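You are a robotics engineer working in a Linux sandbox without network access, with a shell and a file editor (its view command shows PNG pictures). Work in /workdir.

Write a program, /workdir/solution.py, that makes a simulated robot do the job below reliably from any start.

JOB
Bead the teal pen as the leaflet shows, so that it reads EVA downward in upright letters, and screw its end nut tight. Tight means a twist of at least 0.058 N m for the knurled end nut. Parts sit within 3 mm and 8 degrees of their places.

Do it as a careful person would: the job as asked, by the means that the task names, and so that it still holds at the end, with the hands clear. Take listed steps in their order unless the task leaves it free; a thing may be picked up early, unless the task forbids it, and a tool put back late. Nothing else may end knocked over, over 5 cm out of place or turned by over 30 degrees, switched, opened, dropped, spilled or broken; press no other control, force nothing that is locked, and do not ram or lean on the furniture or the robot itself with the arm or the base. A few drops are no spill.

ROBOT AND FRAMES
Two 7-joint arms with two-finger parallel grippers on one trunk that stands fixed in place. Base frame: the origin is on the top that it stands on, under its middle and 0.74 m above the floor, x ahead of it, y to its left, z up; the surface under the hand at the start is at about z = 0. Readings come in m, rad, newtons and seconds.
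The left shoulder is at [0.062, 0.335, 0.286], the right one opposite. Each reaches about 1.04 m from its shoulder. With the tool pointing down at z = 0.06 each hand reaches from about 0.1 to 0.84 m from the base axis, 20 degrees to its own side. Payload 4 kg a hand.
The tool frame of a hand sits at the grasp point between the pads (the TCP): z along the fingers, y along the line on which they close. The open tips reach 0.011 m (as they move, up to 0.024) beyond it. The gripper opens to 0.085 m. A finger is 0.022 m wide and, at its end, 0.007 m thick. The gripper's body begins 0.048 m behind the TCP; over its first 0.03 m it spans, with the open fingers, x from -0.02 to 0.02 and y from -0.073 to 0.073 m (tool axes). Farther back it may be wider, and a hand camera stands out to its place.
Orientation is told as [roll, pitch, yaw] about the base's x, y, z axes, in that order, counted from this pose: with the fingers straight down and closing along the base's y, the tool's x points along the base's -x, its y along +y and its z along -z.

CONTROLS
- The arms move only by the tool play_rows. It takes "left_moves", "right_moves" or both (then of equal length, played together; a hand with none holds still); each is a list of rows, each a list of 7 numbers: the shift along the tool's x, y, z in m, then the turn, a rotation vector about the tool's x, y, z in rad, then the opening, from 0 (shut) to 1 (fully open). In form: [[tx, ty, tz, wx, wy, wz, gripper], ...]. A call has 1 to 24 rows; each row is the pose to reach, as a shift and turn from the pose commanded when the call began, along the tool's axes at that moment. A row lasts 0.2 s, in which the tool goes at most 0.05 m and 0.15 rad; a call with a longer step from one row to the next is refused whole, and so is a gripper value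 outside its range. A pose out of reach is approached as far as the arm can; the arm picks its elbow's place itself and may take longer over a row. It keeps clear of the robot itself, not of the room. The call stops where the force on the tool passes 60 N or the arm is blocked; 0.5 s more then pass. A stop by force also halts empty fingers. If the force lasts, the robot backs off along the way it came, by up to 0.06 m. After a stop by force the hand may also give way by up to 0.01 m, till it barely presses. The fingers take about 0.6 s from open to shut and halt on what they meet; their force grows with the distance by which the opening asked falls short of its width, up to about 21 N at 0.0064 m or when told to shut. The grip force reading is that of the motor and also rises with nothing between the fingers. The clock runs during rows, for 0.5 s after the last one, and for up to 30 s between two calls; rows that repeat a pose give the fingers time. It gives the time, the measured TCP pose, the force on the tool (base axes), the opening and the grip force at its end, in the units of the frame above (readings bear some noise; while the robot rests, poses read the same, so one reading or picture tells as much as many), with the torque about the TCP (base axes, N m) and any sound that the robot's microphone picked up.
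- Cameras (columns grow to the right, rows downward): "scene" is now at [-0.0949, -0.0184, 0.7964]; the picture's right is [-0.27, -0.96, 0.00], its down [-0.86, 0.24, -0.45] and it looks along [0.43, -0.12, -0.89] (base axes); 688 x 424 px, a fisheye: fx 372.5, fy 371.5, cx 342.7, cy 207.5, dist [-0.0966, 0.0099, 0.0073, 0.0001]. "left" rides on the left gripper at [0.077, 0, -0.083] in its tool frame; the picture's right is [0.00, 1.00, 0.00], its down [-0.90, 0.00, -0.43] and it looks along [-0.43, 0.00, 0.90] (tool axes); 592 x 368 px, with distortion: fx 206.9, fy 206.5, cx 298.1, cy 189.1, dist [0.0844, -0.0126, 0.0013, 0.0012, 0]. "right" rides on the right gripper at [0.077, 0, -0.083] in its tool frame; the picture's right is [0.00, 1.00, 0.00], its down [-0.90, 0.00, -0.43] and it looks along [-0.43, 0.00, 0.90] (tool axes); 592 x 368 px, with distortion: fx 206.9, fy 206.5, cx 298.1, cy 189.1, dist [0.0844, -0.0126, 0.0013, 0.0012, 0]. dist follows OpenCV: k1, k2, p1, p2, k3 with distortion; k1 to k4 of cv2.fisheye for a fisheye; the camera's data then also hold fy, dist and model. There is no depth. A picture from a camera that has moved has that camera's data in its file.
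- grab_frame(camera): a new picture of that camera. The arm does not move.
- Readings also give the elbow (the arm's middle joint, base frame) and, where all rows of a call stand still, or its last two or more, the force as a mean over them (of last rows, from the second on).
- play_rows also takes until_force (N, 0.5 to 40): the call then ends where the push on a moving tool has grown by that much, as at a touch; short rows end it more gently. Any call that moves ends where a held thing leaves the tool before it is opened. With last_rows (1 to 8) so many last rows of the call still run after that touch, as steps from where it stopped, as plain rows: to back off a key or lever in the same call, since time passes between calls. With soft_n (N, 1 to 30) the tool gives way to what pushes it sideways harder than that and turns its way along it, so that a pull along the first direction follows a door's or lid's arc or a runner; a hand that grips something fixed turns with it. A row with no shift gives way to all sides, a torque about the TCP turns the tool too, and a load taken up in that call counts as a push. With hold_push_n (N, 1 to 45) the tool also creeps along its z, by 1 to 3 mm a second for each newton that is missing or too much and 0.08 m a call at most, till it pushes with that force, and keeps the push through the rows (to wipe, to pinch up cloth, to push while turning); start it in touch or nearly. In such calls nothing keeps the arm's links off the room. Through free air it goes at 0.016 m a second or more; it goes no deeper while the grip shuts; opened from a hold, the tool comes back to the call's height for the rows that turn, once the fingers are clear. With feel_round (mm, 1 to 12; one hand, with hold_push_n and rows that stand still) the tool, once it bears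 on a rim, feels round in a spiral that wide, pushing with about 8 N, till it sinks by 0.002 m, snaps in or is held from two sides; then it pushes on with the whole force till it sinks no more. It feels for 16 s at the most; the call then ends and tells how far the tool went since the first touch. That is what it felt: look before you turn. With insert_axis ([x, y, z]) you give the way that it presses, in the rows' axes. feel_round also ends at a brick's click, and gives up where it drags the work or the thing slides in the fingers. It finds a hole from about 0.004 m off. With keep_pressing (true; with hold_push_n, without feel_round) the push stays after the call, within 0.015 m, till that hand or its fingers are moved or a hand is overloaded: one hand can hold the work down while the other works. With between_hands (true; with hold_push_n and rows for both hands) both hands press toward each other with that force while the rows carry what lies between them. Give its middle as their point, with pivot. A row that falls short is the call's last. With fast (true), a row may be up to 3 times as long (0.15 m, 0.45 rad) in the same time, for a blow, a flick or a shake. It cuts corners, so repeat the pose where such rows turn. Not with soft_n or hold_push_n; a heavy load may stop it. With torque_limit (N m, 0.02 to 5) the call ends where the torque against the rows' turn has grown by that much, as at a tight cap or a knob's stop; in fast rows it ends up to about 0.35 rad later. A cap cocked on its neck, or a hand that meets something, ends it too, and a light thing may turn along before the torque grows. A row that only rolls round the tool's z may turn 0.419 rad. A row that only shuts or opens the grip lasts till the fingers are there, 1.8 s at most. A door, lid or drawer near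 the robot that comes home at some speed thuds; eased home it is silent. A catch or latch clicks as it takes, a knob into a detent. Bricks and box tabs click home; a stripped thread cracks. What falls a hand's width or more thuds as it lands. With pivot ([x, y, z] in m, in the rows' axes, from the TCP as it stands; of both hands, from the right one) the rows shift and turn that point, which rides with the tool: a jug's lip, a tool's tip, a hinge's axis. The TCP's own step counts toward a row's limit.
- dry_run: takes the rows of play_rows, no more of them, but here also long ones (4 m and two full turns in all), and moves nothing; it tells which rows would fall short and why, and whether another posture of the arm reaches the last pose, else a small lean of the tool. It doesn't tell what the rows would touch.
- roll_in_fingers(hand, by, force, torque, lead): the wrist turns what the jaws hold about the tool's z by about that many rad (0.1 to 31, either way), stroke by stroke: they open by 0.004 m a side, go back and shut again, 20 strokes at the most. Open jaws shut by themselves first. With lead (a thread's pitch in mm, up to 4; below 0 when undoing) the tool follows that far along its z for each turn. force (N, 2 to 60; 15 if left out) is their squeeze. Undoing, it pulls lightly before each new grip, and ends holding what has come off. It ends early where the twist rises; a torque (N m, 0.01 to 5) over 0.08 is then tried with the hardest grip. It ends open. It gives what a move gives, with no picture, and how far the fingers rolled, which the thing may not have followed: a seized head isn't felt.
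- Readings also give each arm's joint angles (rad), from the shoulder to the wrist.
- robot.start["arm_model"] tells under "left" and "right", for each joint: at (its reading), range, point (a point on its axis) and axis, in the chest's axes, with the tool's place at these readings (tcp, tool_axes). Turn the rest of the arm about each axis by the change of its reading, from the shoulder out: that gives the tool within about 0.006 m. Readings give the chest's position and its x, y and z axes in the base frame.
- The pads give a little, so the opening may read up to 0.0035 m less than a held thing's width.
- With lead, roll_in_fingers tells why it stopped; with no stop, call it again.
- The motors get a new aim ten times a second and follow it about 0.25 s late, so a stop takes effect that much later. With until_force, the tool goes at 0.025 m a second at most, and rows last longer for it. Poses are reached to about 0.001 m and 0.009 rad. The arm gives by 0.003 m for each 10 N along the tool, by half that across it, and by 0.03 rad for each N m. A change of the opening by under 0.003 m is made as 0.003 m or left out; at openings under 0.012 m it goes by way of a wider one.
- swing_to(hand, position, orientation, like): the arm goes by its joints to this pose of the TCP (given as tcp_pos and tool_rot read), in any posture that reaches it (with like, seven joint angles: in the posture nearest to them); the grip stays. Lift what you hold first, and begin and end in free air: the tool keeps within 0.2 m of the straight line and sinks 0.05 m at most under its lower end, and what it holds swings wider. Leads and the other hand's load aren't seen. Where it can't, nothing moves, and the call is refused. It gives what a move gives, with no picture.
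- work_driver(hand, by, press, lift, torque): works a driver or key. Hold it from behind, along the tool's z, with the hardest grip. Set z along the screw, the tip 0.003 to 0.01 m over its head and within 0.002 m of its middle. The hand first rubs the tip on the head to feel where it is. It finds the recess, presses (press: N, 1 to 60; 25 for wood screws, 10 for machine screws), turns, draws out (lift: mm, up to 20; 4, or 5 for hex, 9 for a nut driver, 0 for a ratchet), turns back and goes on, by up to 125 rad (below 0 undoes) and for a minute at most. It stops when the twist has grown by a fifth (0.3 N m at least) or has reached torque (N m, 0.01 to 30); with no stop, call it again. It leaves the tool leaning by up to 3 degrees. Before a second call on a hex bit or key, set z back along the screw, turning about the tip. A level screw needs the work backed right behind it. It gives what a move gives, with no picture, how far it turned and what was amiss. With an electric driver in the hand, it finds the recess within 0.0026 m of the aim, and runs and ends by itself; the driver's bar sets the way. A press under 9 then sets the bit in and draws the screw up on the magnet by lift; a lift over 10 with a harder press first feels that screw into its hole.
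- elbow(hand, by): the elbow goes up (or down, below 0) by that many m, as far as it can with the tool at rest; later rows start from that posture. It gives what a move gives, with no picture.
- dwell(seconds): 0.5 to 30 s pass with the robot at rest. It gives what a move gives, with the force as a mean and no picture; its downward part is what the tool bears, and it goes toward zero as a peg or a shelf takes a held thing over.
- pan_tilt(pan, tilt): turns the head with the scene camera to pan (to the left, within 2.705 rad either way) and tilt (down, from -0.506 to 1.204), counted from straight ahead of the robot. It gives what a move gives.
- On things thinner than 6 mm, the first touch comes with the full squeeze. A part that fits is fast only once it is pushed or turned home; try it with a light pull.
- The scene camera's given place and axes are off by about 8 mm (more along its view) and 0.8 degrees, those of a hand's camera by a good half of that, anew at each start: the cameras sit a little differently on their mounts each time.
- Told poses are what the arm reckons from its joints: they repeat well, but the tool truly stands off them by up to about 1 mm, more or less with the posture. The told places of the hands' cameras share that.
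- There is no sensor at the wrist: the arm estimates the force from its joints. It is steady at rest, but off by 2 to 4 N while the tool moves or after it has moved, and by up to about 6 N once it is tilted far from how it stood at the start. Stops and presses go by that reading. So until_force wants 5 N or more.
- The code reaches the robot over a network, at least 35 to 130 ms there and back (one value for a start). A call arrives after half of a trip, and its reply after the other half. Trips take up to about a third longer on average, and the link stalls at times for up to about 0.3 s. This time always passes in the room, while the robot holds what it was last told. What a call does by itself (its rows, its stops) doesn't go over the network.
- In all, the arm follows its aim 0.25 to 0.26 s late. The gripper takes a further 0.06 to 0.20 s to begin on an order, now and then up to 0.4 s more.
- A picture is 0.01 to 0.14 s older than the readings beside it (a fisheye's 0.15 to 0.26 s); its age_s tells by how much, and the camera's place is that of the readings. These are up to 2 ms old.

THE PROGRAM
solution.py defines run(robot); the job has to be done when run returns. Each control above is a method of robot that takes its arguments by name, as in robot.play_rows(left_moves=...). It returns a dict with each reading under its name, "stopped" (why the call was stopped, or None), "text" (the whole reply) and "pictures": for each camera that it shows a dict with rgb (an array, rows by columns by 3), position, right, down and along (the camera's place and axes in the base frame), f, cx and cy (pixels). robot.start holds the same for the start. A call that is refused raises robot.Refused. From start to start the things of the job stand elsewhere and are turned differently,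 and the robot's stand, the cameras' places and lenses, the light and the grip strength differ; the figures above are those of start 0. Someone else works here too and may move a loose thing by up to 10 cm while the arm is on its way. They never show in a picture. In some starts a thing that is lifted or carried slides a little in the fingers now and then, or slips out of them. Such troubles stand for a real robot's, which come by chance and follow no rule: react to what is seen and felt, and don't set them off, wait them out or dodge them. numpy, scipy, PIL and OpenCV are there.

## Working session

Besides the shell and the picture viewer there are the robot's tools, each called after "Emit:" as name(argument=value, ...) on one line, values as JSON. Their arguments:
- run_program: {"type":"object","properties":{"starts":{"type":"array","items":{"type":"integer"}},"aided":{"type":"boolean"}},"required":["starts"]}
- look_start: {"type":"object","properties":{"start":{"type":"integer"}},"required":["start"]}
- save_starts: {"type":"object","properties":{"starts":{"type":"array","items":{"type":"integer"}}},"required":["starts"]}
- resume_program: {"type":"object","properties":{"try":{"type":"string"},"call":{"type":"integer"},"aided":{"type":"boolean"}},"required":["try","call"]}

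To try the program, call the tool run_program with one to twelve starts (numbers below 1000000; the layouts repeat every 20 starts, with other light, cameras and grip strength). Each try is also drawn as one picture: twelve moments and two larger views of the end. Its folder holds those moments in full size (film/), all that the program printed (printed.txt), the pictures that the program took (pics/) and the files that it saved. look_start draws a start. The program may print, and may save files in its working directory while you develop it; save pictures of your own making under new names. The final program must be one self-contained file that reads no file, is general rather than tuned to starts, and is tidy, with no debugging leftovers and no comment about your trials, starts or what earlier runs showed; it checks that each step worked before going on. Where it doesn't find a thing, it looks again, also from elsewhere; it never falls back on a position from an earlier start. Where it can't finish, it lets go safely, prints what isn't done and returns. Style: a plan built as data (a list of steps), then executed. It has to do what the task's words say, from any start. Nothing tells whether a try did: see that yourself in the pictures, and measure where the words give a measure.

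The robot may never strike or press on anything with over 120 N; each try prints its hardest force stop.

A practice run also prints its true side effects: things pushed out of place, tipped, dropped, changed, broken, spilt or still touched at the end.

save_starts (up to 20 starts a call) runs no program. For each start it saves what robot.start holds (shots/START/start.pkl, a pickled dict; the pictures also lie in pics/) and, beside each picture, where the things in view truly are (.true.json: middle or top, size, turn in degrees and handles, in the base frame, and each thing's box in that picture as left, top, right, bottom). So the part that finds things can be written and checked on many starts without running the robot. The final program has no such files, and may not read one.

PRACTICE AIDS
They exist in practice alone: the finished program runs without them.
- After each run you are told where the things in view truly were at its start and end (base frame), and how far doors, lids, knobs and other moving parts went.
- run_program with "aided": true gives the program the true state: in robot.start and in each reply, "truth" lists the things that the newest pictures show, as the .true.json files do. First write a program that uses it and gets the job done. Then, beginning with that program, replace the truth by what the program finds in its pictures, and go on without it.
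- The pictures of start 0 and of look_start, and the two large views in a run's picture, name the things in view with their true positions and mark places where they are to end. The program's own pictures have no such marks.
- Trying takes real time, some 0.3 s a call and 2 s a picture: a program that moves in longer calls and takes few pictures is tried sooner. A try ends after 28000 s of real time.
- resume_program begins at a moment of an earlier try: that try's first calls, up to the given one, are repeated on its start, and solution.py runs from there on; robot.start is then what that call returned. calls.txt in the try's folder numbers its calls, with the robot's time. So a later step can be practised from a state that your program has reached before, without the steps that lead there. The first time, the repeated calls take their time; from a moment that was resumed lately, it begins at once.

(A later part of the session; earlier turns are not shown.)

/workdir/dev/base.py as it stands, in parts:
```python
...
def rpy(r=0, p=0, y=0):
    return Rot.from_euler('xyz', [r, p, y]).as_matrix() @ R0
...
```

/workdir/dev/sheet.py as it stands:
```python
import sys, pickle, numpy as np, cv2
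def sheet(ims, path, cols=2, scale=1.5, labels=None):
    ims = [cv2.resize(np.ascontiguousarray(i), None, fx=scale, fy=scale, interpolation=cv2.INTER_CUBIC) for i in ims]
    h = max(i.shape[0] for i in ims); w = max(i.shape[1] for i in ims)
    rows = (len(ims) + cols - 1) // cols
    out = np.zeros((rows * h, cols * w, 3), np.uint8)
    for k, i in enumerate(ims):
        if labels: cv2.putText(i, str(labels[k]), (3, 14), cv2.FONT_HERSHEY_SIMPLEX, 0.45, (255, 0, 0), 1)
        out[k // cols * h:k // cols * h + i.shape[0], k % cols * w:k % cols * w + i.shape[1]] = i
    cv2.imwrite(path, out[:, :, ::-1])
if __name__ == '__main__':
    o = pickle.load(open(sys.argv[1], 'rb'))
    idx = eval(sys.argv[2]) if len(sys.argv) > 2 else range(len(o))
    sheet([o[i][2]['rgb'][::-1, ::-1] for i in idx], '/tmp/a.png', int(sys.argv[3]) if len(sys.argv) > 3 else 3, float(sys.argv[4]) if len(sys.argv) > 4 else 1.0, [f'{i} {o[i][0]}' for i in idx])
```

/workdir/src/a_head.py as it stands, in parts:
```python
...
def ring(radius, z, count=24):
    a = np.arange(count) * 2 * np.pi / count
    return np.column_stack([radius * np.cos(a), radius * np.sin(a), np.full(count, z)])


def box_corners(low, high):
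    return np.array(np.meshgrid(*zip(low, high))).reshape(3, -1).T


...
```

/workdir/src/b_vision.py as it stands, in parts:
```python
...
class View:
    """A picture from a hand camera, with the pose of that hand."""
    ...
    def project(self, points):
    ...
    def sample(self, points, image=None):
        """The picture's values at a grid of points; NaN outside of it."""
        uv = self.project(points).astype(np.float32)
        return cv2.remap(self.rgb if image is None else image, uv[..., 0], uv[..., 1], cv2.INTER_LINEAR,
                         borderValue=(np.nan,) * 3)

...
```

```bash
cd /workdir; cat > src/c_hand.py <<'E'


# ----------------------------------------------------- the gripper as solids

TIP = 0.024
FULL_OPENING = 0.085


def hand_solids(opening):
    """Convex pieces of the gripper in its tool frame: pads, finger links, body and camera."""
    gap = opening / 2
    tip = TIP - 0.013 * np.clip((opening - 0.03) / 0.055, 0, 1) ** 2
    finger = [box_corners([-0.011, gap, tip - 0.038], [0.011, gap + 0.008, tip]),
              np.vstack([box_corners([-0.014, gap, tip - 0.036], [0.014, gap + 0.013, tip - 0.035]),
                         box_corners([-0.02, gap - 0.004, tip - 0.056], [0.02, gap + 0.032, tip - 0.048])]),
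              np.vstack([box_corners([-0.02, gap - 0.004, tip - 0.056], [0.02, gap + 0.032, tip - 0.055]),
                         box_corners([-0.02, 0, -0.088], [0.02, max(0.066, gap + 0.031), -0.062])])]
    body = [np.vstack([box_corners([-0.022, -0.03, -0.064], [0.022, 0.03, -0.063]), ring(0.04, -0.082, 12)]),
            np.vstack([ring(0.04, -0.082, 12), ring(0.047, -0.12, 12), ring(0.05, -0.22, 12)]),
            box_corners([0.04, -0.028, -0.14], [0.102, 0.028, -0.07])]
    return finger + [piece * [1, -1, 1] for piece in finger] + body
E
cat > /tmp/t3.py <<'E'
import sys,pickle,glob,time; sys.path.insert(0,'dev')
for f in 'a_head b_vision c_hand'.split(): exec(open(f'src/{f}.py').read())
from sheet import sheet
from base import rpy
for f in ('003_start0/e1','004_start3/e','005_start3/e','010_start3/e'):
    o=pickle.load(open(f'runs/{f}.pkl','rb')); print(f,[(i,x[0],x[1]) for i,x in enumerate(o)] if isinstance(o,list) else o.keys())
ims=[]
def draw(x,side,m):
    d=x[3]; v=View(x[2],0,m); im=cv2.resize(x[2]['rgb'],None,fx=1.5,fy=1.5)
    R=rpy(*d[side+'_tool_rot']); p=np.array(d[side+'_tcp_pos'])
    for s in hand_solids(d[side+'_grip_width'])[:7 if side==x[1] else 9]:
        uv=(v.project(p+s@R.T)+0.5)*1.5-0.5
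        cv2.polylines(im,[cv2.convexHull(np.clip(uv,-2000,2000).astype(np.int32))],True,(0,255,255),1)
    ims.append(im)
o=pickle.load(open('runs/010_start3/e.pkl','rb'))
draw(o[2],'right',np.zeros(6)); draw(o[3],'right',np.zeros(6))
o=pickle.load(open('runs/007_start3/e.pkl','rb')); m=pickle.load(open('/tmp/m3.pkl','rb'))
for i in (0,5,8): draw(o[i],'right',m)
o=pickle.load(open('runs/009_start3/e.pkl','rb')); draw(o[-1],'right',np.zeros(6))
sheet(ims,'/tmp/a.png',2,1)
E
python3 /tmp/t3.py
```

```text
003_start0/e1 [(0, 'leaf', {'stopped': None, 'text': 'taken', 'taken': '', 'truth': [{'name': 'yellow letter cube', 'centre': [0.416, -0.077, 0.02], 'size': [0.016, 0.016, 0.016], 'yaw': -18.0, 'tilt': 0, 'foot_top_z': [0.012, 0.028]}, {'name': 'pink letter cube', 'centre': [0.4, -0.038, 0.02], 'size': [0.016, 0.016, 0.016], 'yaw': -103.0, 'tilt': 0, 'foot_top_z': [0.012, 0.028]}, {'name': 'white letter cube', 'centre': [0.395, 0.018, 0.02], 'size': [0.016, 0.016, 0.016], 'yaw': -103.0, 'tilt': 0, 'foot_top_z': [0.012, 0.028]}, {'name': 'leaflet', 'centre': [0.582, -0.065, 0.133], 'size': [0.42, 0.193, 0.265], 'yaw': -91.0, 'tilt': 0, 'foot_top_z': [0.0, 0.265]}, {'name': 'green letter cube', 'centre': [0.355, 0.06, 0.02], 'size': [0.016, 0.016, 0.016], 'yaw': -82.0, 'tilt': 0, 'foot_top_z': [0.012, 0.028]}, {'name': 'teal pen', 'centre': [0.315, -0.07, 0.094], 'size': [0.013, 0.013, 0.156], 'yaw': -90.0, 'tilt': 0, 'foot_top_z': [0.016, 0.172]}, {'name': 'grey project board', 'centre': [0.315, -0.07, 0.027], 'size': [0.68, 0.3, 0.054], 'yaw': -90.0, 'tilt': 0, 'foot_top_z': [0.0, 0.054]}, {'name': 'blue letter cube', 'centre': [0.365, -0.28, 0.02], 'size': [0.016, 0.016, 0.016], 'yaw': -104.0, 'tilt': 0, 'foot_top_z': [0.012, 0.028]}], 'pictures': {'right': {'position':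 array([0.3689, 0.0514, 0.3508]), 'right': array([ 7.e-04,  1.e+00, -2.e-04]), 'down': array([ 7.032e-01, -4.000e-04,  7.110e-01]), 'along': array([ 7.110e-01, -7.000e-04, -7.032e-01]), 'f': 206.9, 'cx': 298.1, 'cy': 189.1, 'fy': 206.5, 'dist': array([ 0.0844, -0.0126,  0.0013,  0.0012,  0.    ]), 'model': 'radial', 'age_s': 0.023, 'rgb': array([[[ 97,  87,  84],
        [ 95,  87,  80],
        [ 96,  88,  82],
        ...,
        [221, 175, 118],
        [223, 175, 118],
        [220, 175, 118]],

       [[ 94,  85,  80],
        [ 94,  86,  79],
        [ 96,  88,  83],
        ...,
        [222, 175, 118],
        [222, 176, 119],
        [219, 174, 117]],

       [[ 93,  85,  79],
        [ 93,  87,  80],
        [ 94,  86,  80],
        ...,
        [221, 176, 119],
        [220, 174, 118],
        [219, 172, 117]],

       ...,

       [[196, 167, 141],
        [196, 168, 142],
        [198, 169, 143],
        ...,
        [254, 240, 230],
        [254, 240, 230],
        [255, 243, 233]],

       [[198, 169, 143],
        [196, 169, 143],
        [197, 169, 143],
        ...,
        [251, 237, 228],
        [254, 240, 233],
        [255, 244, 236]],

       [[200, 173, 147],
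        [198, 170, 143],
        [198, 170, 144],
        ...,
        [248, 234, 223],
        [252, 240, 232],
        [255, 246, 240]]], shape=(368, 592, 3), dtype=uint8)}}}), (1, 'leaf', {'stopped': None, 'text': 'taken', 'taken': '', 'truth': [{'name': 'yellow letter cube', 'centre': [0.416, -0.077, 0.02], 'size': [0.016, 0.016, 0.016], 'yaw': -18.0, 'tilt': 0, 'foot_top_z': [0.012, 0.028]}, {'name': 'pink letter cube', 'centre': [0.4, -0.038, 0.02], 'size': [0.016, 0.016, 0.016], 'yaw': -103.0, 'tilt': 0, 'foot_top_z': [0.012, 0.028]}, {'name': 'white letter cube', 'centre': [0.395, 0.018, 0.02], 'size': [0.016, 0.016, 0.016], 'yaw': -103.0, 'tilt': 0, 'foot_top_z': [0.012, 0.028]}, {'name': 'leaflet', 'centre': [0.582, -0.065, 0.133], 'size': [0.42, 0.193, 0.265], 'yaw': -91.0, 'tilt': 0, 'foot_top_z': [0.0, 0.265]}, {'name': 'teal pen', 'centre': [0.315, -0.07, 0.094], 'size': [0.013, 0.013, 0.156], 'yaw': -90.0, 'tilt': 0, 'foot_top_z': [0.016, 0.172]}, {'name': 'green letter cube', 'centre': [0.355, 0.06, 0.02], 'size': [0.016, 0.016, 0.016], 'yaw': -82.0, 'tilt': 0, 'foot_top_z': [0.012, 0.028]}, {'name': 'grey project board', 'centre': [0.315, -0.07, 0.027], 'size': [0.68, 0.3, 0.054], 'yaw': -90.0, 'tilt': 0, 'foot_top_z': [0.0, 0.054]}, {'name': 'blue letter cube', 'centre': [0.365, -0.28, 0.02], 'size': [0.016, 0.016, 0.016], 'yaw': -104.0, 'tilt': 0, 'foot_top_z': [0.012, 0.028]}], 'pictures': {'right': {'position': array([ 0.3685, -0.0707,  0.3504]), 'right': array([-0.0023,  1.    ,  0.0035]), 'down': array([ 0.6962, -0.0009,  0.7179]), 'along': array([ 0.7179,  0.0041, -0.6961]), 'f': 206.9, 'cx': 298.1, 'cy': 189.1, 'fy': 206.5, 'dist': array([ 0.0844, -0.0126,  0.0013,  0.0012,  0.    ]), 'model': 'radial', 'age_s': 0.052, 'rgb': array([[[ 84,  70,  58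],
        [ 80,  68,  59],
        [ 77,  69,  61],
        ...,
        [191, 160, 129],
        [224, 187, 143],
        [245, 203, 149]],

       [[ 97,  80,  62],
        [ 89,  76,  62],
        [ 79,  67,  57],
        ...,
        [208, 175, 137],
        [235, 196, 148],
        [247, 205, 151]],

       [[109,  88,  65],
        [101,  83,  64],
        [ 87,  72,  57],
        ...,
        [226, 189, 146],
        [244, 203, 152],
        [249, 206, 149]],

       ...,

       [[188, 159, 130],
        [187, 159, 129],
        [188, 159, 131],
        ...,
        [232, 214, 194],
        [231, 212, 192],
        [232, 215, 195]],

       [[188, 159, 131],
        [188, 159, 130],
        [187, 158, 129],
        ...,
        [233, 214, 195],
        [231, 213, 193],
        [231, 215, 194]],

       [[186, 159, 129],
        [189, 161, 132],
        [189, 161, 131],
        ...,
        [233, 214, 194],
        [229, 212, 192],
        [230, 213, 191]]], shape=(368, 592, 3), dtype=uint8)}}}), (2, 'leaf', {'stopped': None, 'text': 'taken', 'taken': '', 'truth': [{'name': 'yellow letter cube', 'centre': [0.416, -0.077, 0.02], 'size': [0.016, 0.016, 0.016], 'yaw': -18.0, 'tilt': 0, 'foot_top_z': [0.012, 0.028]}, {'name': 'pink letter cube', 'centre': [0.4, -0.038, 0.02], 'size': [0.016, 0.016, 0.016], 'yaw': -103.0, 'tilt': 0, 'foot_top_z': [0.012, 0.028]}, {'name': 'white letter cube', 'centre': [0.395, 0.018, 0.02], 'size': [0.016, 0.016, 0.016], 'yaw': -103.0, 'tilt': 0, 'foot_top_z': [0.012, 0.028]}, {'name': 'leaflet', 'centre': [0.582, -0.065, 0.133], 'size': [0.42, 0.193, 0.265], 'yaw': -91.0, 'tilt': 0, 'foot_top_z': [0.0, 0.265]}, {'name': 'teal pen', 'centre': [0.315, -0.07, 0.094], 'size': [0.013, 0.013, 0.156], 'yaw': -90.0, 'tilt': 0, 'foot_top_z':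 [0.016, 0.172]}, {'name': 'blue letter cube', 'centre': [0.365, -0.28, 0.02], 'size': [0.016, 0.016, 0.016], 'yaw': -104.0, 'tilt': 0, 'foot_top_z': [0.012, 0.028]}, {'name': 'grey project board', 'centre': [0.315, -0.07, 0.027], 'size': [0.68, 0.3, 0.054], 'yaw': -90.0, 'tilt': 0, 'foot_top_z': [0.0, 0.054]}, {'name': 'green letter cube', 'centre': [0.355, 0.06, 0.02], 'size': [0.016, 0.016, 0.016], 'yaw': -82.0, 'tilt': 0, 'foot_top_z': [0.012, 0.028]}], 'pictures': {'right': {'position': array([ 0.3692, -0.1903,  0.3508]), 'right': array([-0.002 ,  1.    ,  0.0034]), 'down': array([ 0.6955, -0.001 ,  0.7185]), 'along': array([ 0.7185,  0.0038, -0.6955]), 'f': 206.9, 'cx': 298.1, 'cy': 189.1, 'fy': 206.5, 'dist': array([ 0.0844, -0.0126,  0.0013,  0.0012,  0.    ]), 'model': 'radial', 'age_s': 0.049, 'rgb': array([[[109,  81,  51],
        [108,  78,  48],
        [107,  78,  49],
        ...,
        [135, 123, 115],
        [134, 122, 113],
        [132, 120, 112]],

       [[106,  79,  50],
        [108,  80,  51],
        [106,  78,  49],
        ...,
        [135, 124, 115],
        [135, 125, 115],
        [133, 119, 112]],

       [[104,  78,  50],
        [106,  79,  51],
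        [107,  80,  51],
        ...,
        [134, 123, 114],
        [137, 127, 117],
        [135, 123, 115]],

       ...,

       [[180, 151, 121],
        [180, 152, 121],
        [180, 153, 122],
        ...,
        [215, 195, 176],
        [216, 197, 177],
        [216, 196, 176]],

       [[179, 151, 119],
        [181, 153, 122],
        [181, 153, 121],
        ...,
        [214, 194, 175],
        [216, 196, 176],
        [217, 197, 176]],

       [[177, 150, 119],
        [181, 154, 124],
        [183, 154, 122],
        ...,
        [211, 191, 172],
        [213, 193, 174],
        [216, 197, 178]]], shape=(368, 592, 3), dtype=uint8)}}}), (3, 'leaf2', {'stopped': None, 'text': 'taken', 'taken': '', 'truth': [{'name': 'yellow letter cube', 'centre': [0.416, -0.077, 0.02], 'size': [0.016, 0.016, 0.016], 'yaw': -18.0, 'tilt': 0, 'foot_top_z': [0.012, 0.028]}, {'name': 'pink letter cube', 'centre': [0.4, -0.038, 0.02], 'size': [0.016, 0.016, 0.016], 'yaw': -103.0, 'tilt': 0, 'foot_top_z': [0.012, 0.028]}, {'name': 'white letter cube', 'centre': [0.395, 0.018, 0.02], 'size': [0.016, 0.016, 0.016], 'yaw': -103.0, 'tilt': 0, 'foot_top_z': [0.012, 0.028]}, {'name': 'leaflet', 'centre': [0.582, -0.065, 0.133], 'size': [0.42, 0.193, 0.265], 'yaw': -91.0, 'tilt': 0, 'foot_top_z': [0.0, 0.265]}, {'name': 'blue letter cube', 'centre': [0.365, -0.28, 0.02], 'size': [0.016, 0.016, 0.016], 'yaw': -104.0, 'tilt': 0, 'foot_top_z': [0.012, 0.028]}, {'name': 'teal pen', 'centre': [0.315, -0.07, 0.094], 'size': [0.013, 0.013, 0.156], 'yaw': -90.0, 'tilt': 0, 'foot_top_z': [0.016, 0.172]}, {'name': 'grey project board', 'centre': [0.315, -0.07, 0.027], 'size': [0.68, 0.3, 0.054], 'yaw': -90.0, 'tilt': 0, 'foot_top_z': [0.0, 0.054]}, {'name': 'green letter cube', 'centre': [0.355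, 0.06, 0.02], 'size': [0.016, 0.016, 0.016], 'yaw': -82.0, 'tilt': 0, 'foot_top_z': [0.012, 0.028]}], 'pictures': {'right': {'position': array([ 0.3676, -0.188 ,  0.2752]), 'right': array([ 0.0064,  1.    , -0.004 ]), 'down': array([ 0.8004, -0.0027,  0.5994]), 'along': array([ 0.5994, -0.007 , -0.8004]), 'f': 206.9, 'cx': 298.1, 'cy': 189.1, 'fy': 206.5, 'dist': array([ 0.0844, -0.0126,  0.0013,  0.0012,  0.    ]), 'model': 'radial', 'age_s': 0.045, 'rgb': array([[[117,  86,  56],
        [119,  88,  58],
        [120,  90,  59],
        ...,
        [106, 138,  95],
        [121, 156, 111],
        [134, 169, 122]],

       [[116,  86,  55],
        [118,  87,  56],
        [120,  89,  58],
        ...,
        [107, 141,  96],
        [125, 162, 115],
        [143, 180, 132]],

       [[120,  90,  59],
        [119,  90,  58],
        [119,  90,  58],
        ...,
        [116, 150, 105],
        [135, 173, 124],
        [153, 194, 142]],

       ...,

       [[169, 140, 112],
        [167, 139, 109],
        [169, 141, 113],
        ...,
        [218, 193, 168],
        [218, 194, 168],
        [215, 191, 166]],

       [[169, 140, 111],
        [167, 139, 110],
        [167, 140, 110],
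        ...,
        [218, 191, 167],
        [217, 192, 167],
        [216, 192, 167]],

       [[167, 142, 109],
        [169, 140, 110],
        [167, 139, 108],
        ...,
        [216, 190, 166],
        [216, 191, 167],
        [214, 189, 165]]], shape=(368, 592, 3), dtype=uint8)}}}), (4, 'leaf2', {'stopped': None, 'text': 'taken', 'taken': '', 'truth': [{'name': 'yellow letter cube', 'centre': [0.416, -0.077, 0.02], 'size': [0.016, 0.016, 0.016], 'yaw': -18.0, 'tilt': 0, 'foot_top_z': [0.012, 0.028]}, {'name': 'pink letter cube', 'centre': [0.4, -0.038, 0.02], 'size': [0.016, 0.016, 0.016], 'yaw': -103.0, 'tilt': 0, 'foot_top_z': [0.012, 0.028]}, {'name': 'white letter cube', 'centre': [0.395, 0.018, 0.02], 'size': [0.016, 0.016, 0.016], 'yaw': -103.0, 'tilt': 0, 'foot_top_z': [0.012, 0.028]}, {'name': 'leaflet', 'centre': [0.582, -0.065, 0.133], 'size': [0.42, 0.193, 0.265], 'yaw': -91.0, 'tilt': 0, 'foot_top_z': [0.0, 0.265]}, {'name': 'teal pen', 'centre': [0.315, -0.07, 0.094], 'size': [0.013, 0.013, 0.156], 'yaw': -90.0, 'tilt': 0, 'foot_top_z': [0.016, 0.172]}, {'name': 'grey project board', 'centre': [0.315, -0.07, 0.027], 'size': [0.68, 0.3, 0.054], 'yaw': -90.0, 'tilt': 0, 'foot_top_z': [0.0, 0.054]}, {'name': 'green letter cube', 'centre': [0.355, 0.06, 0.02], 'size': [0.016, 0.016, 0.016], 'yaw': -82.0, 'tilt': 0, 'foot_top_z': [0.012, 0.028]}, {'name': 'blue letter cube', 'centre': [0.365, -0.28, 0.02], 'size': [0.016, 0.016, 0.016], 'yaw': -104.0, 'tilt': 0, 'foot_top_z': [0.012, 0.028]}], 'pictures': {'right': {'position': array([ 0.368 , -0.0691,  0.2753]), 'right': array([ 5.0e-04,  1.0e+00, -4.8e-03]), 'down': array([0.8026, 0.0024, 0.5965]), 'along': array([ 0.5965, -0.0042, -0.8026]), 'f': 206.9, 'cx': 298.1, 'cy': 189.1, 'fy': 206.5, 'dist':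 array([ 0.0844, -0.0126,  0.0013,  0.0012,  0.    ]), 'model': 'radial', 'age_s': 0.041, 'rgb': array([[[ 92,  84,  77],
        [ 92,  86,  79],
        [ 94,  88,  80],
        ...,
        [137, 126, 117],
        [139, 127, 118],
        [139, 128, 116]],

       [[ 90,  81,  76],
        [ 91,  84,  78],
        [ 92,  84,  77],
        ...,
        [138, 125, 116],
        [138, 126, 116],
        [142, 133, 120]],

       [[ 89,  82,  75],
        [ 89,  83,  75],
        [ 91,  83,  74],
        ...,
        [139, 128, 117],
        [139, 129, 118],
        [142, 134, 121]],

       ...,

       [[172, 146, 116],
        [171, 144, 115],
        [170, 142, 115],
        ...,
        [197, 172, 151],
        [197, 174, 151],
        [198, 174, 151]],

       [[172, 147, 115],
        [170, 143, 114],
        [170, 142, 113],
        ...,
        [198, 172, 150],
        [199, 174, 150],
        [197, 174, 150]],

       [[174, 147, 118],
        [172, 144, 116],
        [171, 144, 116],
        ...,
        [199, 177, 153],
        [198, 174, 150],
        [195, 172, 149]]], shape=(368, 592, 3), dtype=uint8)}}}), (5, 'leaf2', {'stopped': None, 'text': 'taken', 'taken': '', 'truth': [{'name': 'yellow letter cube', 'centre': [0.416, -0.077, 0.02], 'size': [0.016, 0.016, 0.016], 'yaw': -18.0, 'tilt': 0, 'foot_top_z': [0.012, 0.028]}, {'name': 'pink letter cube', 'centre': [0.4, -0.038, 0.02], 'size': [0.016, 0.016, 0.016], 'yaw': -103.0, 'tilt': 0, 'foot_top_z': [0.012, 0.028]}, {'name': 'white letter cube', 'centre': [0.395, 0.018, 0.02], 'size': [0.016, 0.016, 0.016], 'yaw': -103.0, 'tilt': 0, 'foot_top_z': [0.012, 0.028]}, {'name': 'leaflet', 'centre': [0.582, -0.065, 0.133], 'size': [0.42, 0.193, 0.265], 'yaw': -91.0, 'tilt': 0, 'foot_top_z': [0.0, 0.265]}, {'name':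 'green letter cube', 'centre': [0.355, 0.06, 0.02], 'size': [0.016, 0.016, 0.016], 'yaw': -82.0, 'tilt': 0, 'foot_top_z': [0.012, 0.028]}, {'name': 'teal pen', 'centre': [0.315, -0.07, 0.094], 'size': [0.013, 0.013, 0.156], 'yaw': -90.0, 'tilt': 0, 'foot_top_z': [0.016, 0.172]}, {'name': 'grey project board', 'centre': [0.315, -0.07, 0.027], 'size': [0.68, 0.3, 0.054], 'yaw': -90.0, 'tilt': 0, 'foot_top_z': [0.0, 0.054]}, {'name': 'blue letter cube', 'centre': [0.365, -0.28, 0.02], 'size': [0.016, 0.016, 0.016], 'yaw': -104.0, 'tilt': 0, 'foot_top_z': [0.012, 0.028]}], 'pictures': {'right': {'position': array([0.3672, 0.051 , 0.2762]), 'right': array([ 4.e-04,  1.e+00, -5.e-04]), 'down': array([ 0.7974, -0.    ,  0.6034]), 'along': array([ 6.034e-01, -6.000e-04, -7.974e-01]), 'f': 206.9, 'cx': 298.1, 'cy': 189.1, 'fy': 206.5, 'dist': array([ 0.0844, -0.0126,  0.0013,  0.0012,  0.    ]), 'model': 'radial', 'age_s': 0.037, 'rgb': array([[[158, 149, 143],
        [159, 150, 147],
        [160, 152, 147],
        ...,
        [233, 184, 125],
        [232, 182, 125],
        [232, 180, 124]],
< truncated lines 248-391 >
...      [229, 204, 153]],

       [[215, 183, 137],
        [214, 184, 139],
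        [215, 185, 139],
        ...,
        [230, 209, 160],
        [228, 207, 159],
        [223, 203, 154]],

       [[204, 176, 138],
        [203, 177, 138],
        [202, 174, 136],
        ...,
        [225, 205, 162],
        [224, 204, 161],
        [221, 202, 160]],

       ...,

       [[131, 107,  81],
        [131, 107,  83],
        [133, 109,  85],
        ...,
        [214, 194, 172],
        [215, 196, 173],
        [214, 194, 171]],

       [[132, 108,  82],
        [134, 110,  84],
        [132, 108,  84],
        ...,
        [214, 195, 172],
        [213, 194, 171],
        [214, 194, 172]],

       [[134, 110,  87],
        [135, 110,  86],
        [132, 107,  84],
        ...,
        [211, 192, 168],
        [212, 192, 168],
        [214, 194, 172]]], shape=(368, 592, 3), dtype=uint8)}}}), (9, 'over', {'stopped': None, 'text': 'taken', 'taken': '', 'truth': [{'name': 'yellow letter cube', 'centre': [0.416, -0.077, 0.02], 'size': [0.016, 0.016, 0.016], 'yaw': -18.0, 'tilt': 0, 'foot_top_z': [0.012, 0.028]}, {'name': 'pink letter cube', 'centre': [0.4, -0.038, 0.02], 'size': [0.016, 0.016, 0.016], 'yaw': -103.0, 'tilt': 0, 'foot_top_z': [0.012, 0.028]}, {'name': 'white letter cube', 'centre': [0.395, 0.018, 0.02], 'size': [0.016, 0.016, 0.016], 'yaw': -103.0, 'tilt': 0, 'foot_top_z': [0.012, 0.028]}, {'name': 'green letter cube', 'centre': [0.355, 0.06, 0.02], 'size': [0.016, 0.016, 0.016], 'yaw': -82.0, 'tilt': 0, 'foot_top_z': [0.012, 0.028]}, {'name': 'teal pen', 'centre': [0.315, -0.07, 0.094], 'size': [0.013, 0.013, 0.156], 'yaw': -90.0, 'tilt': 0, 'foot_top_z': [0.016, 0.172]}, {'name': 'leaflet', 'centre': [0.582, -0.065, 0.133], 'size': [0.42, 0.193, 0.265], 'yaw': -91.0, 'tilt': 0, 'foot_top_z': [0.0, 0.265]}, {'name': 'grey project board',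 'centre': [0.315, -0.07, 0.027], 'size': [0.68, 0.3, 0.054], 'yaw': -90.0, 'tilt': 0, 'foot_top_z': [0.0, 0.054]}, {'name': 'blue letter cube', 'centre': [0.365, -0.28, 0.02], 'size': [0.016, 0.016, 0.016], 'yaw': -104.0, 'tilt': 0, 'foot_top_z': [0.012, 0.028]}], 'pictures': {'right': {'position': array([0.3236, 0.0708, 0.2926]), 'right': array([-0.0018,  1.    ,  0.0012]), 'down': array([0.9043, 0.0011, 0.4269]), 'along': array([ 0.4269,  0.0018, -0.9043]), 'f': 206.9, 'cx': 298.1, 'cy': 189.1, 'fy': 206.5, 'dist': array([ 0.0844, -0.0126,  0.0013,  0.0012,  0.    ]), 'model': 'radial', 'age_s': 0.049, 'rgb': array([[[163, 152, 149],
        [166, 156, 152],
        [170, 161, 156],
        ...,
        [255, 225, 165],
        [255, 224, 163],
        [255, 224, 162]],

       [[163, 152, 148],
        [165, 154, 150],
        [169, 159, 154],
        ...,
        [253, 223, 163],
        [253, 223, 164],
        [255, 223, 163]],

       [[162, 152, 148],
        [165, 155, 150],
        [169, 160, 155],
        ...,
        [254, 223, 163],
        [254, 223, 164],
        [255, 223, 164]],

       ...,

       [[119, 129, 112],
        [116, 131, 113],
        [112, 129, 110],
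        ...,
        [244, 222, 198],
        [242, 222, 197],
        [240, 220, 194]],

       [[108, 127, 109],
        [110, 130, 112],
        [108, 127, 108],
        ...,
        [244, 222, 198],
        [243, 223, 198],
        [243, 221, 196]],

       [[109, 132, 114],
        [109, 131, 115],
        [106, 127, 107],
        ...,
        [241, 220, 195],
        [243, 222, 197],
        [245, 225, 199]]], shape=(368, 592, 3), dtype=uint8)}}}), (10, 'green', {'stopped': None, 'text': 'taken', 'taken': '', 'truth': [{'name': 'yellow letter cube', 'centre': [0.416, -0.077, 0.02], 'size': [0.016, 0.016, 0.016], 'yaw': -18.0, 'tilt': 0, 'foot_top_z': [0.012, 0.028]}, {'name': 'pink letter cube', 'centre': [0.4, -0.038, 0.02], 'size': [0.016, 0.016, 0.016], 'yaw': -103.0, 'tilt': 0, 'foot_top_z': [0.012, 0.028]}, {'name': 'white letter cube', 'centre': [0.395, 0.018, 0.02], 'size': [0.016, 0.016, 0.016], 'yaw': -103.0, 'tilt': 0, 'foot_top_z': [0.012, 0.028]}, {'name': 'green letter cube', 'centre': [0.355, 0.06, 0.02], 'size': [0.016, 0.016, 0.016], 'yaw': -82.0, 'tilt': 0, 'foot_top_z': [0.012, 0.028]}, {'name': 'teal pen', 'centre': [0.315, -0.07, 0.094], 'size': [0.013, 0.013, 0.156], 'yaw': -90.0, 'tilt': 0, 'foot_top_z': [0.016, 0.172]}, {'name': 'grey project board', 'centre': [0.315, -0.07, 0.027], 'size': [0.68, 0.3, 0.054], 'yaw': -90.0, 'tilt': 0, 'foot_top_z': [0.0, 0.054]}, {'name': 'leaflet', 'centre': [0.582, -0.065, 0.133], 'size': [0.42, 0.193, 0.265], 'yaw': -91.0, 'tilt': 0, 'foot_top_z': [0.0, 0.265]}, {'name': 'blue letter cube', 'centre': [0.365, -0.28, 0.02], 'size': [0.016, 0.016, 0.016], 'yaw': -104.0, 'tilt': 0, 'foot_top_z': [0.012, 0.028]}], 'pictures': {'right': {'position': array([0.2774, 0.0604, 0.1431]), 'right': array([-0.0014,  1.    ,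  0.0032]), 'down': array([ 9.031e-01, -1.000e-04,  4.295e-01]), 'along': array([ 0.4295,  0.0035, -0.9031]), 'f': 206.9, 'cx': 298.1, 'cy': 189.1, 'fy': 206.5, 'dist': array([ 0.0844, -0.0126,  0.0013,  0.0012,  0.    ]), 'model': 'radial', 'age_s': 0.035, 'rgb': array([[[114, 103,  94],
        [113, 103,  94],
        [116, 106,  98],
        ...,
        [150, 140, 129],
        [150, 138, 129],
        [149, 139, 128]],

       [[113, 102,  95],
        [114, 104,  95],
        [113, 103,  94],
        ...,
        [148, 137, 128],
        [146, 135, 126],
        [147, 136, 126]],

       [[113, 102,  96],
        [115, 105,  96],
        [115, 103,  94],
        ...,
        [147, 137, 127],
        [148, 137, 127],
        [146, 134, 126]],

       ...,

       [[172, 151, 131],
        [173, 152, 133],
        [171, 151, 132],
        ...,
        [188, 153, 110],
        [188, 153, 109],
        [187, 152, 108]],

       [[172, 151, 132],
        [171, 151, 131],
        [172, 150, 131],
        ...,
        [186, 152, 109],
        [188, 153, 110],
        [187, 152, 108]],

       [[166, 145, 126],
        [171, 151, 129],
        [174, 153, 132],
        ...,
        [184, 150, 106],
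        [188, 154, 110],
        [188, 154, 111]]], shape=(368, 592, 3), dtype=uint8)}}}), (11, 'white', {'stopped': None, 'text': 'taken', 'taken': '', 'truth': [{'name': 'yellow letter cube', 'centre': [0.416, -0.077, 0.02], 'size': [0.016, 0.016, 0.016], 'yaw': -18.0, 'tilt': 0, 'foot_top_z': [0.012, 0.028]}, {'name': 'pink letter cube', 'centre': [0.4, -0.038, 0.02], 'size': [0.016, 0.016, 0.016], 'yaw': -103.0, 'tilt': 0, 'foot_top_z': [0.012, 0.028]}, {'name': 'white letter cube', 'centre': [0.395, 0.018, 0.02], 'size': [0.016, 0.016, 0.016], 'yaw': -103.0, 'tilt': 0, 'foot_top_z': [0.012, 0.028]}, {'name': 'green letter cube', 'centre': [0.355, 0.06, 0.02], 'size': [0.016, 0.016, 0.016], 'yaw': -82.0, 'tilt': 0, 'foot_top_z': [0.012, 0.028]}, {'name': 'teal pen', 'centre': [0.315, -0.07, 0.094], 'size': [0.013, 0.013, 0.156], 'yaw': -90.0, 'tilt': 0, 'foot_top_z': [0.016, 0.172]}, {'name': 'grey project board', 'centre': [0.315, -0.07, 0.027], 'size': [0.68, 0.3, 0.054], 'yaw': -90.0, 'tilt': 0, 'foot_top_z': [0.0, 0.054]}, {'name': 'leaflet', 'centre': [0.582, -0.065, 0.133], 'size': [0.42, 0.193, 0.265], 'yaw': -91.0, 'tilt': 0, 'foot_top_z': [0.0, 0.265]}, {'name': 'blue letter cube', 'centre': [0.365, -0.28, 0.02], 'size': [0.016, 0.016, 0.016], 'yaw': -104.0, 'tilt': 0, 'foot_top_z': [0.012, 0.028]}], 'pictures': {'right': {'position': array([0.3181, 0.0196, 0.1421]), 'right': array([0.0047, 1.    , 0.0043]), 'down': array([ 0.9029, -0.0061,  0.4296]), 'along': array([ 0.4296,  0.0018, -0.903 ]), 'f': 206.9, 'cx': 298.1, 'cy': 189.1, 'fy': 206.5, 'dist': array([ 0.0844, -0.0126,  0.0013,  0.0012,  0.    ]), 'model': 'radial', 'age_s': 0.055, 'rgb': array([[[109,  70,  46],
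        [111,  70,  46],
        [110,  69,  45],
        ...,
        [164, 152, 142],
        [164, 153, 143],
        [161, 152, 140]],

       [[111,  71,  46],
        [108,  70,  44],
        [110,  71,  46],
        ...,
        [163, 151, 142],
        [164, 152, 142],
        [162, 150, 139]],

       [[112,  74,  49],
        [110,  71,  45],
        [112,  72,  46],
        ...,
        [163, 151, 142],
        [165, 153, 143],
        [164, 153, 144]],

       ...,

       [[128,  94,  44],
        [128,  94,  46],
        [123,  91,  47],
        ...,
        [181, 145,  99],
        [183, 145, 100],
        [183, 145,  98]],

       [[129,  94,  44],
        [129,  94,  44],
        [129,  94,  47],
        ...,
        [180, 144,  98],
        [181, 142,  97],
        [183, 145,  98]],

       [[131,  94,  43],
        [130,  93,  42],
        [129,  93,  45],
        ...,
        [181, 141,  96],
        [179, 139,  94],
        [181, 143,  96]]], shape=(368, 592, 3), dtype=uint8)}}}), (12, 'pink', {'stopped': None, 'text': 'taken', 'taken': '', 'truth': [{'name': 'yellow letter cube', 'centre': [0.416, -0.077, 0.02], 'size': [0.016, 0.016, 0.016], 'yaw': -18.0, 'tilt': 0, 'foot_top_z': [0.012, 0.028]}, {'name': 'pink letter cube', 'centre': [0.4, -0.038, 0.02], 'size': [0.016, 0.016, 0.016], 'yaw': -103.0, 'tilt': 0, 'foot_top_z': [0.012, 0.028]}, {'name': 'white letter cube', 'centre': [0.395, 0.018, 0.02], 'size': [0.016, 0.016, 0.016], 'yaw': -103.0, 'tilt': 0, 'foot_top_z': [0.012, 0.028]}, {'name': 'teal pen', 'centre': [0.315, -0.07, 0.094], 'size': [0.013, 0.013, 0.156], 'yaw': -90.0, 'tilt': 0, 'foot_top_z': [0.016, 0.172]}, {'name': 'grey project board', 'centre': [0.315, -0.07, 0.027], 'size': [0.68, 0.3, 0.054], 'yaw': -90.0, 'tilt': 0, 'foot_top_z':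 [0.0, 0.054]}, {'name': 'green letter cube', 'centre': [0.355, 0.06, 0.02], 'size': [0.016, 0.016, 0.016], 'yaw': -82.0, 'tilt': 0, 'foot_top_z': [0.012, 0.028]}, {'name': 'leaflet', 'centre': [0.582, -0.065, 0.133], 'size': [0.42, 0.193, 0.265], 'yaw': -91.0, 'tilt': 0, 'foot_top_z': [0.0, 0.265]}, {'name': 'blue letter cube', 'centre': [0.365, -0.28, 0.02], 'size': [0.016, 0.016, 0.016], 'yaw': -104.0, 'tilt': 0, 'foot_top_z': [0.012, 0.028]}], 'pictures': {'right': {'position': array([ 0.3322, -0.0363,  0.1423]), 'right': array([ 0.0029,  1.    , -0.0057]), 'down': array([ 9.000e-01, -2.000e-04,  4.359e-01]), 'along': array([ 0.4359, -0.0063, -0.9   ]), 'f': 206.9, 'cx': 298.1, 'cy': 189.1, 'fy': 206.5, 'dist': array([ 0.0844, -0.0126,  0.0013,  0.0012,  0.    ]), 'model': 'radial', 'age_s': 0.028, 'rgb': array([[[101,  92,  86],
        [ 99,  92,  86],
        [ 97,  89,  82],
        ...,
        [168, 155, 144],
        [166, 153, 141],
        [166, 155, 142]],

       [[102,  93,  86],
        [100,  91,  85],
        [ 99,  90,  84],
        ...,
        [168, 156, 144],
        [167, 154, 143],
        [166, 154, 143]],

       [[104,  94,  86],
        [103,  92,  85],
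        [100,  90,  86],
        ...,
        [167, 157, 145],
        [167, 154, 144],
        [166, 154, 144]],

       ...,

       [[ 84,  50,  80],
        [ 87,  53,  71],
        [ 99,  63,  64],
        ...,
        [173, 137,  90],
        [174, 137,  92],
        [173, 135,  92]],

       [[ 86,  51,  74],
        [ 94,  58,  67],
        [113,  76,  63],
        ...,
        [174, 139,  93],
        [176, 140,  94],
        [176, 139,  95]],

       [[ 88,  55,  70],
        [102,  68,  66],
        [124,  87,  64],
        ...,
        [173, 138,  93],
        [173, 138,  93],
        [174, 139,  93]]], shape=(368, 592, 3), dtype=uint8)}}}), (13, 'yellow', {'stopped': None, 'text': 'taken', 'taken': '', 'truth': [{'name': 'yellow letter cube', 'centre': [0.416, -0.077, 0.02], 'size': [0.016, 0.016, 0.016], 'yaw': -18.0, 'tilt': 0, 'foot_top_z': [0.012, 0.028]}, {'name': 'pink letter cube', 'centre': [0.4, -0.038, 0.02], 'size': [0.016, 0.016, 0.016], 'yaw': -103.0, 'tilt': 0, 'foot_top_z': [0.012, 0.028]}, {'name': 'white letter cube', 'centre': [0.395, 0.018, 0.02], 'size': [0.016, 0.016, 0.016], 'yaw': -103.0, 'tilt': 0, 'foot_top_z': [0.012, 0.028]}, {'name': 'teal pen', 'centre': [0.315, -0.07, 0.094], 'size': [0.013, 0.013, 0.156], 'yaw': -90.0, 'tilt': 0, 'foot_top_z': [0.016, 0.172]}, {'name': 'grey project board', 'centre': [0.315, -0.07, 0.027], 'size': [0.68, 0.3, 0.054], 'yaw': -90.0, 'tilt': 0, 'foot_top_z': [0.0, 0.054]}, {'name': 'green letter cube', 'centre': [0.355, 0.06, 0.02], 'size': [0.016, 0.016, 0.016], 'yaw': -82.0, 'tilt': 0, 'foot_top_z': [0.012, 0.028]}, {'name': 'leaflet', 'centre': [0.582, -0.065, 0.133], 'size': [0.42, 0.193, 0.265], 'yaw': -91.0, 'tilt': 0, 'foot_top_z': [0.0, 0.265]}, {'name': 'blue letter cube', 'centre': [0.365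, -0.28, 0.02], 'size': [0.016, 0.016, 0.016], 'yaw': -104.0, 'tilt': 0, 'foot_top_z': [0.012, 0.028]}], 'pictures': {'right': {'position': array([ 0.3421, -0.0769,  0.1422]), 'right': array([0.0011, 1.    , 0.0043]), 'down': array([ 0.9021, -0.0029,  0.4316]), 'along': array([ 0.4316,  0.0034, -0.9021]), 'f': 206.9, 'cx': 298.1, 'cy': 189.1, 'fy': 206.5, 'dist': array([ 0.0844, -0.0126,  0.0013,  0.0012,  0.    ]), 'model': 'radial', 'age_s': 0.048, 'rgb': array([[[ 92,  85,  75],
        [ 91,  83,  74],
        [ 92,  85,  78],
        ...,
        [154, 143, 132],
        [152, 141, 129],
        [154, 143, 133]],

       [[ 93,  84,  76],
        [ 95,  86,  79],
        [ 93,  85,  79],
        ...,
        [152, 141, 132],
        [154, 142, 133],
        [154, 143, 135]],

       [[ 92,  83,  77],
        [ 93,  84,  79],
        [ 94,  87,  80],
        ...,
        [152, 140, 131],
        [153, 142, 133],
        [154, 142, 133]],

       ...,

       [[204, 181, 161],
        [200, 178, 159],
        [200, 180, 159],
        ...,
        [221, 195, 169],
        [222, 196, 170],
        [220, 196, 171]],

       [[202, 182, 160],
        [199, 178, 157],
        [201, 180, 159],
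        ...,
        [218, 194, 167],
        [219, 195, 169],
        [220, 197, 171]],

       [[202, 181, 160],
        [202, 180, 159],
        [197, 177, 155],
        ...,
        [222, 198, 171],
        [221, 198, 170],
        [223, 201, 173]]], shape=(368, 592, 3), dtype=uint8)}}})]
004_start3/e [(0, 'yaw90', 'left'), (1, 'side', 'left'), (2, 'side', 'left'), (3, 'side', 'left'), (4, 'side', 'left'), (5, 'side', 'left'), (6, 'side', 'left'), (7, 'grip open', 'left'), (8, 'grip 16', 'left'), (9, 'own', 'right'), (10, 'grip side', 'left'), (11, 'other', 'right')]
005_start3/e [(0, 'pre', 'right'), (1, 'at', 'right'), (2, 'shut', 'right'), (3, 'lift', 'right'), (4, 'above', 'left'), (5, 'above', 'right'), (6, 'down 0 0', 'left'), (7, 'down 1 0', 'left'), (8, 'down -1 0', 'left'), (9, 'down 0 1', 'left'), (10, 'down 0 -1', 'left'), (11, 'down 2 0', 'left'), (12, 'down -2 0', 'left'), (13, 'down 0 2', 'left'), (14, 'down 0 -2', 'left'), (15, 'end', 'right')]
010_start3/e [(0, 'side', 'left'), (1, 'side', 'left'), (2, 'side', 'left'), (3, 'side', 'left'), (4, 'side', 'left'), (5, 'side', 'left'), (6, 'side', 'left')]
```

View /tmp/a.png

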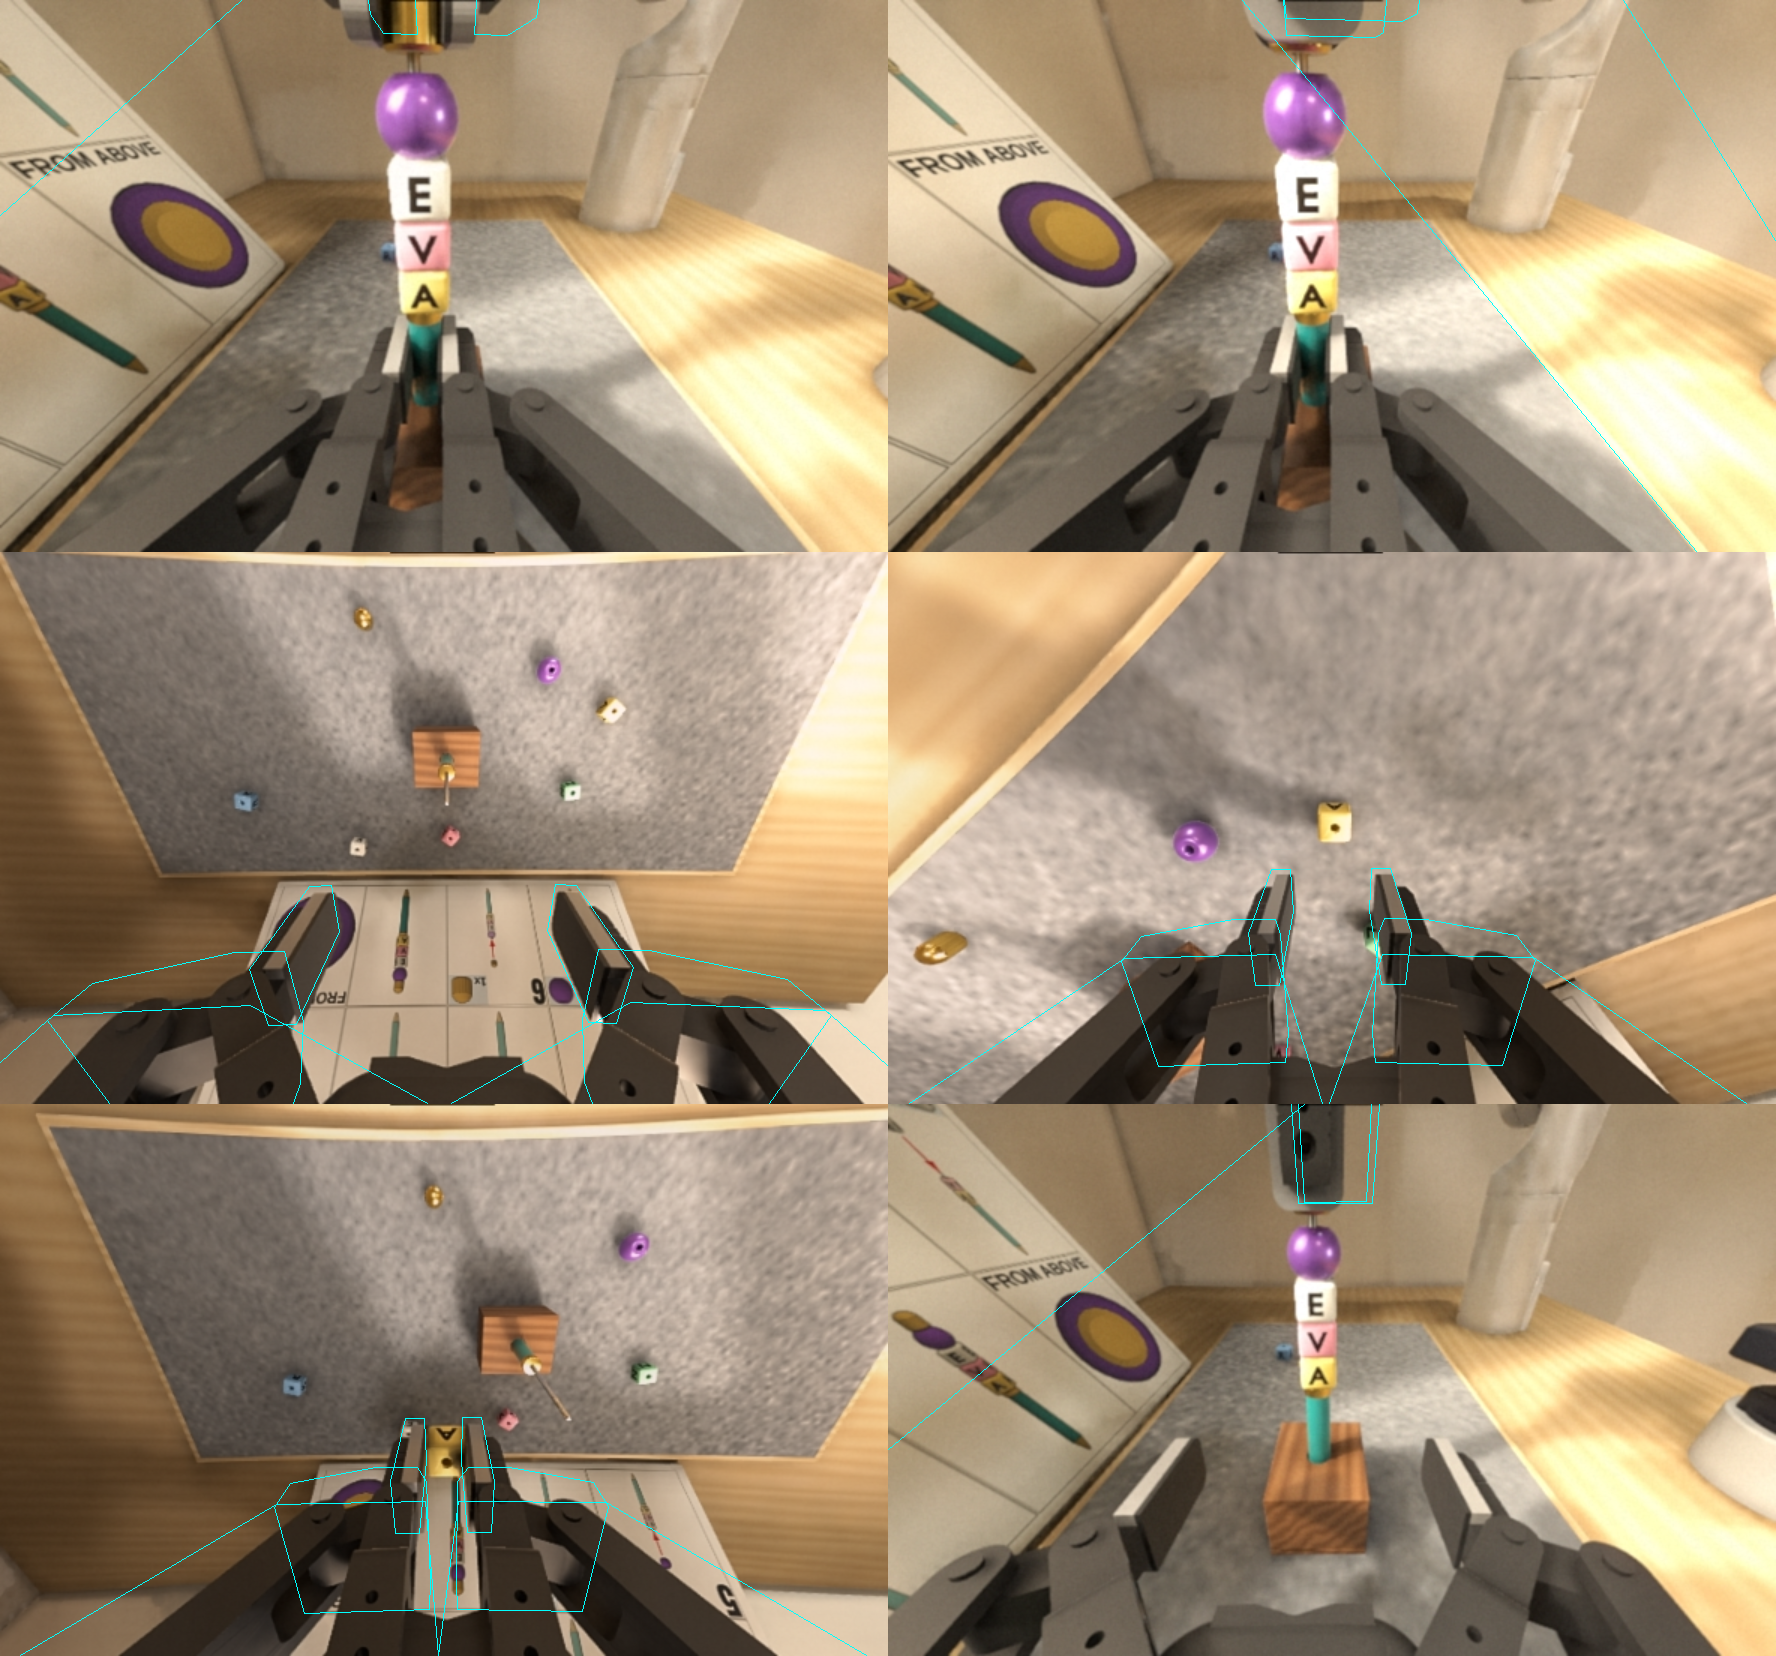

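```bash
cd /workdir; cat > /tmp/t3.py <<'E'
import sys,pickle,glob,time; sys.path.insert(0,'dev')
for f in 'a_head b_vision c_hand'.split(): exec(open(f'src/{f}.py').read())
from sheet import sheet
from base import rpy
o=pickle.load(open('runs/004_start3/e.pkl','rb'))
ims=[]
for i,ax in ((7,1),(8,1),(10,0)):
    x=o[i]; d=x[3]; v=View(x[2],0,np.zeros(6)); R=rpy(*d['right_tool_rot']); p=np.array(d['right_tcp_pos'])
    n=R.T@(p-v.place); ax=0 if abs(n[1])>abs(n[0]) else 1
    a,z=np.meshgrid(np.arange(-110,110,0.4),np.arange(-160,40,0.4))
    P=np.zeros(a.shape+(3,)); P[...,ax]=a/1e3; P[...,2]=z/1e3
    im=np.nan_to_num(v.sample(p+P@R.T)); im=(255*(im/255)**0.6).astype(np.uint8)
    for s in hand_solids(d['right_grip_width']):
        uv=(s[:,[ax,2]]*1e3+[110,160])/0.4
        cv2.polylines(im,[cv2.convexHull(uv.astype(np.int32))],True,(0,255,255),1)
    ims.append(im); print(np.round(n,3),d['right_grip_width'])
sheet(ims,'/tmp/a.png',3,1)
E
python3 /tmp/t3.py
```

```text
[-0.    -0.153  0.046] 0.0853
[-0.    -0.153  0.045] 0.0169
[ 0.153 -0.001  0.045] 0.0169
```

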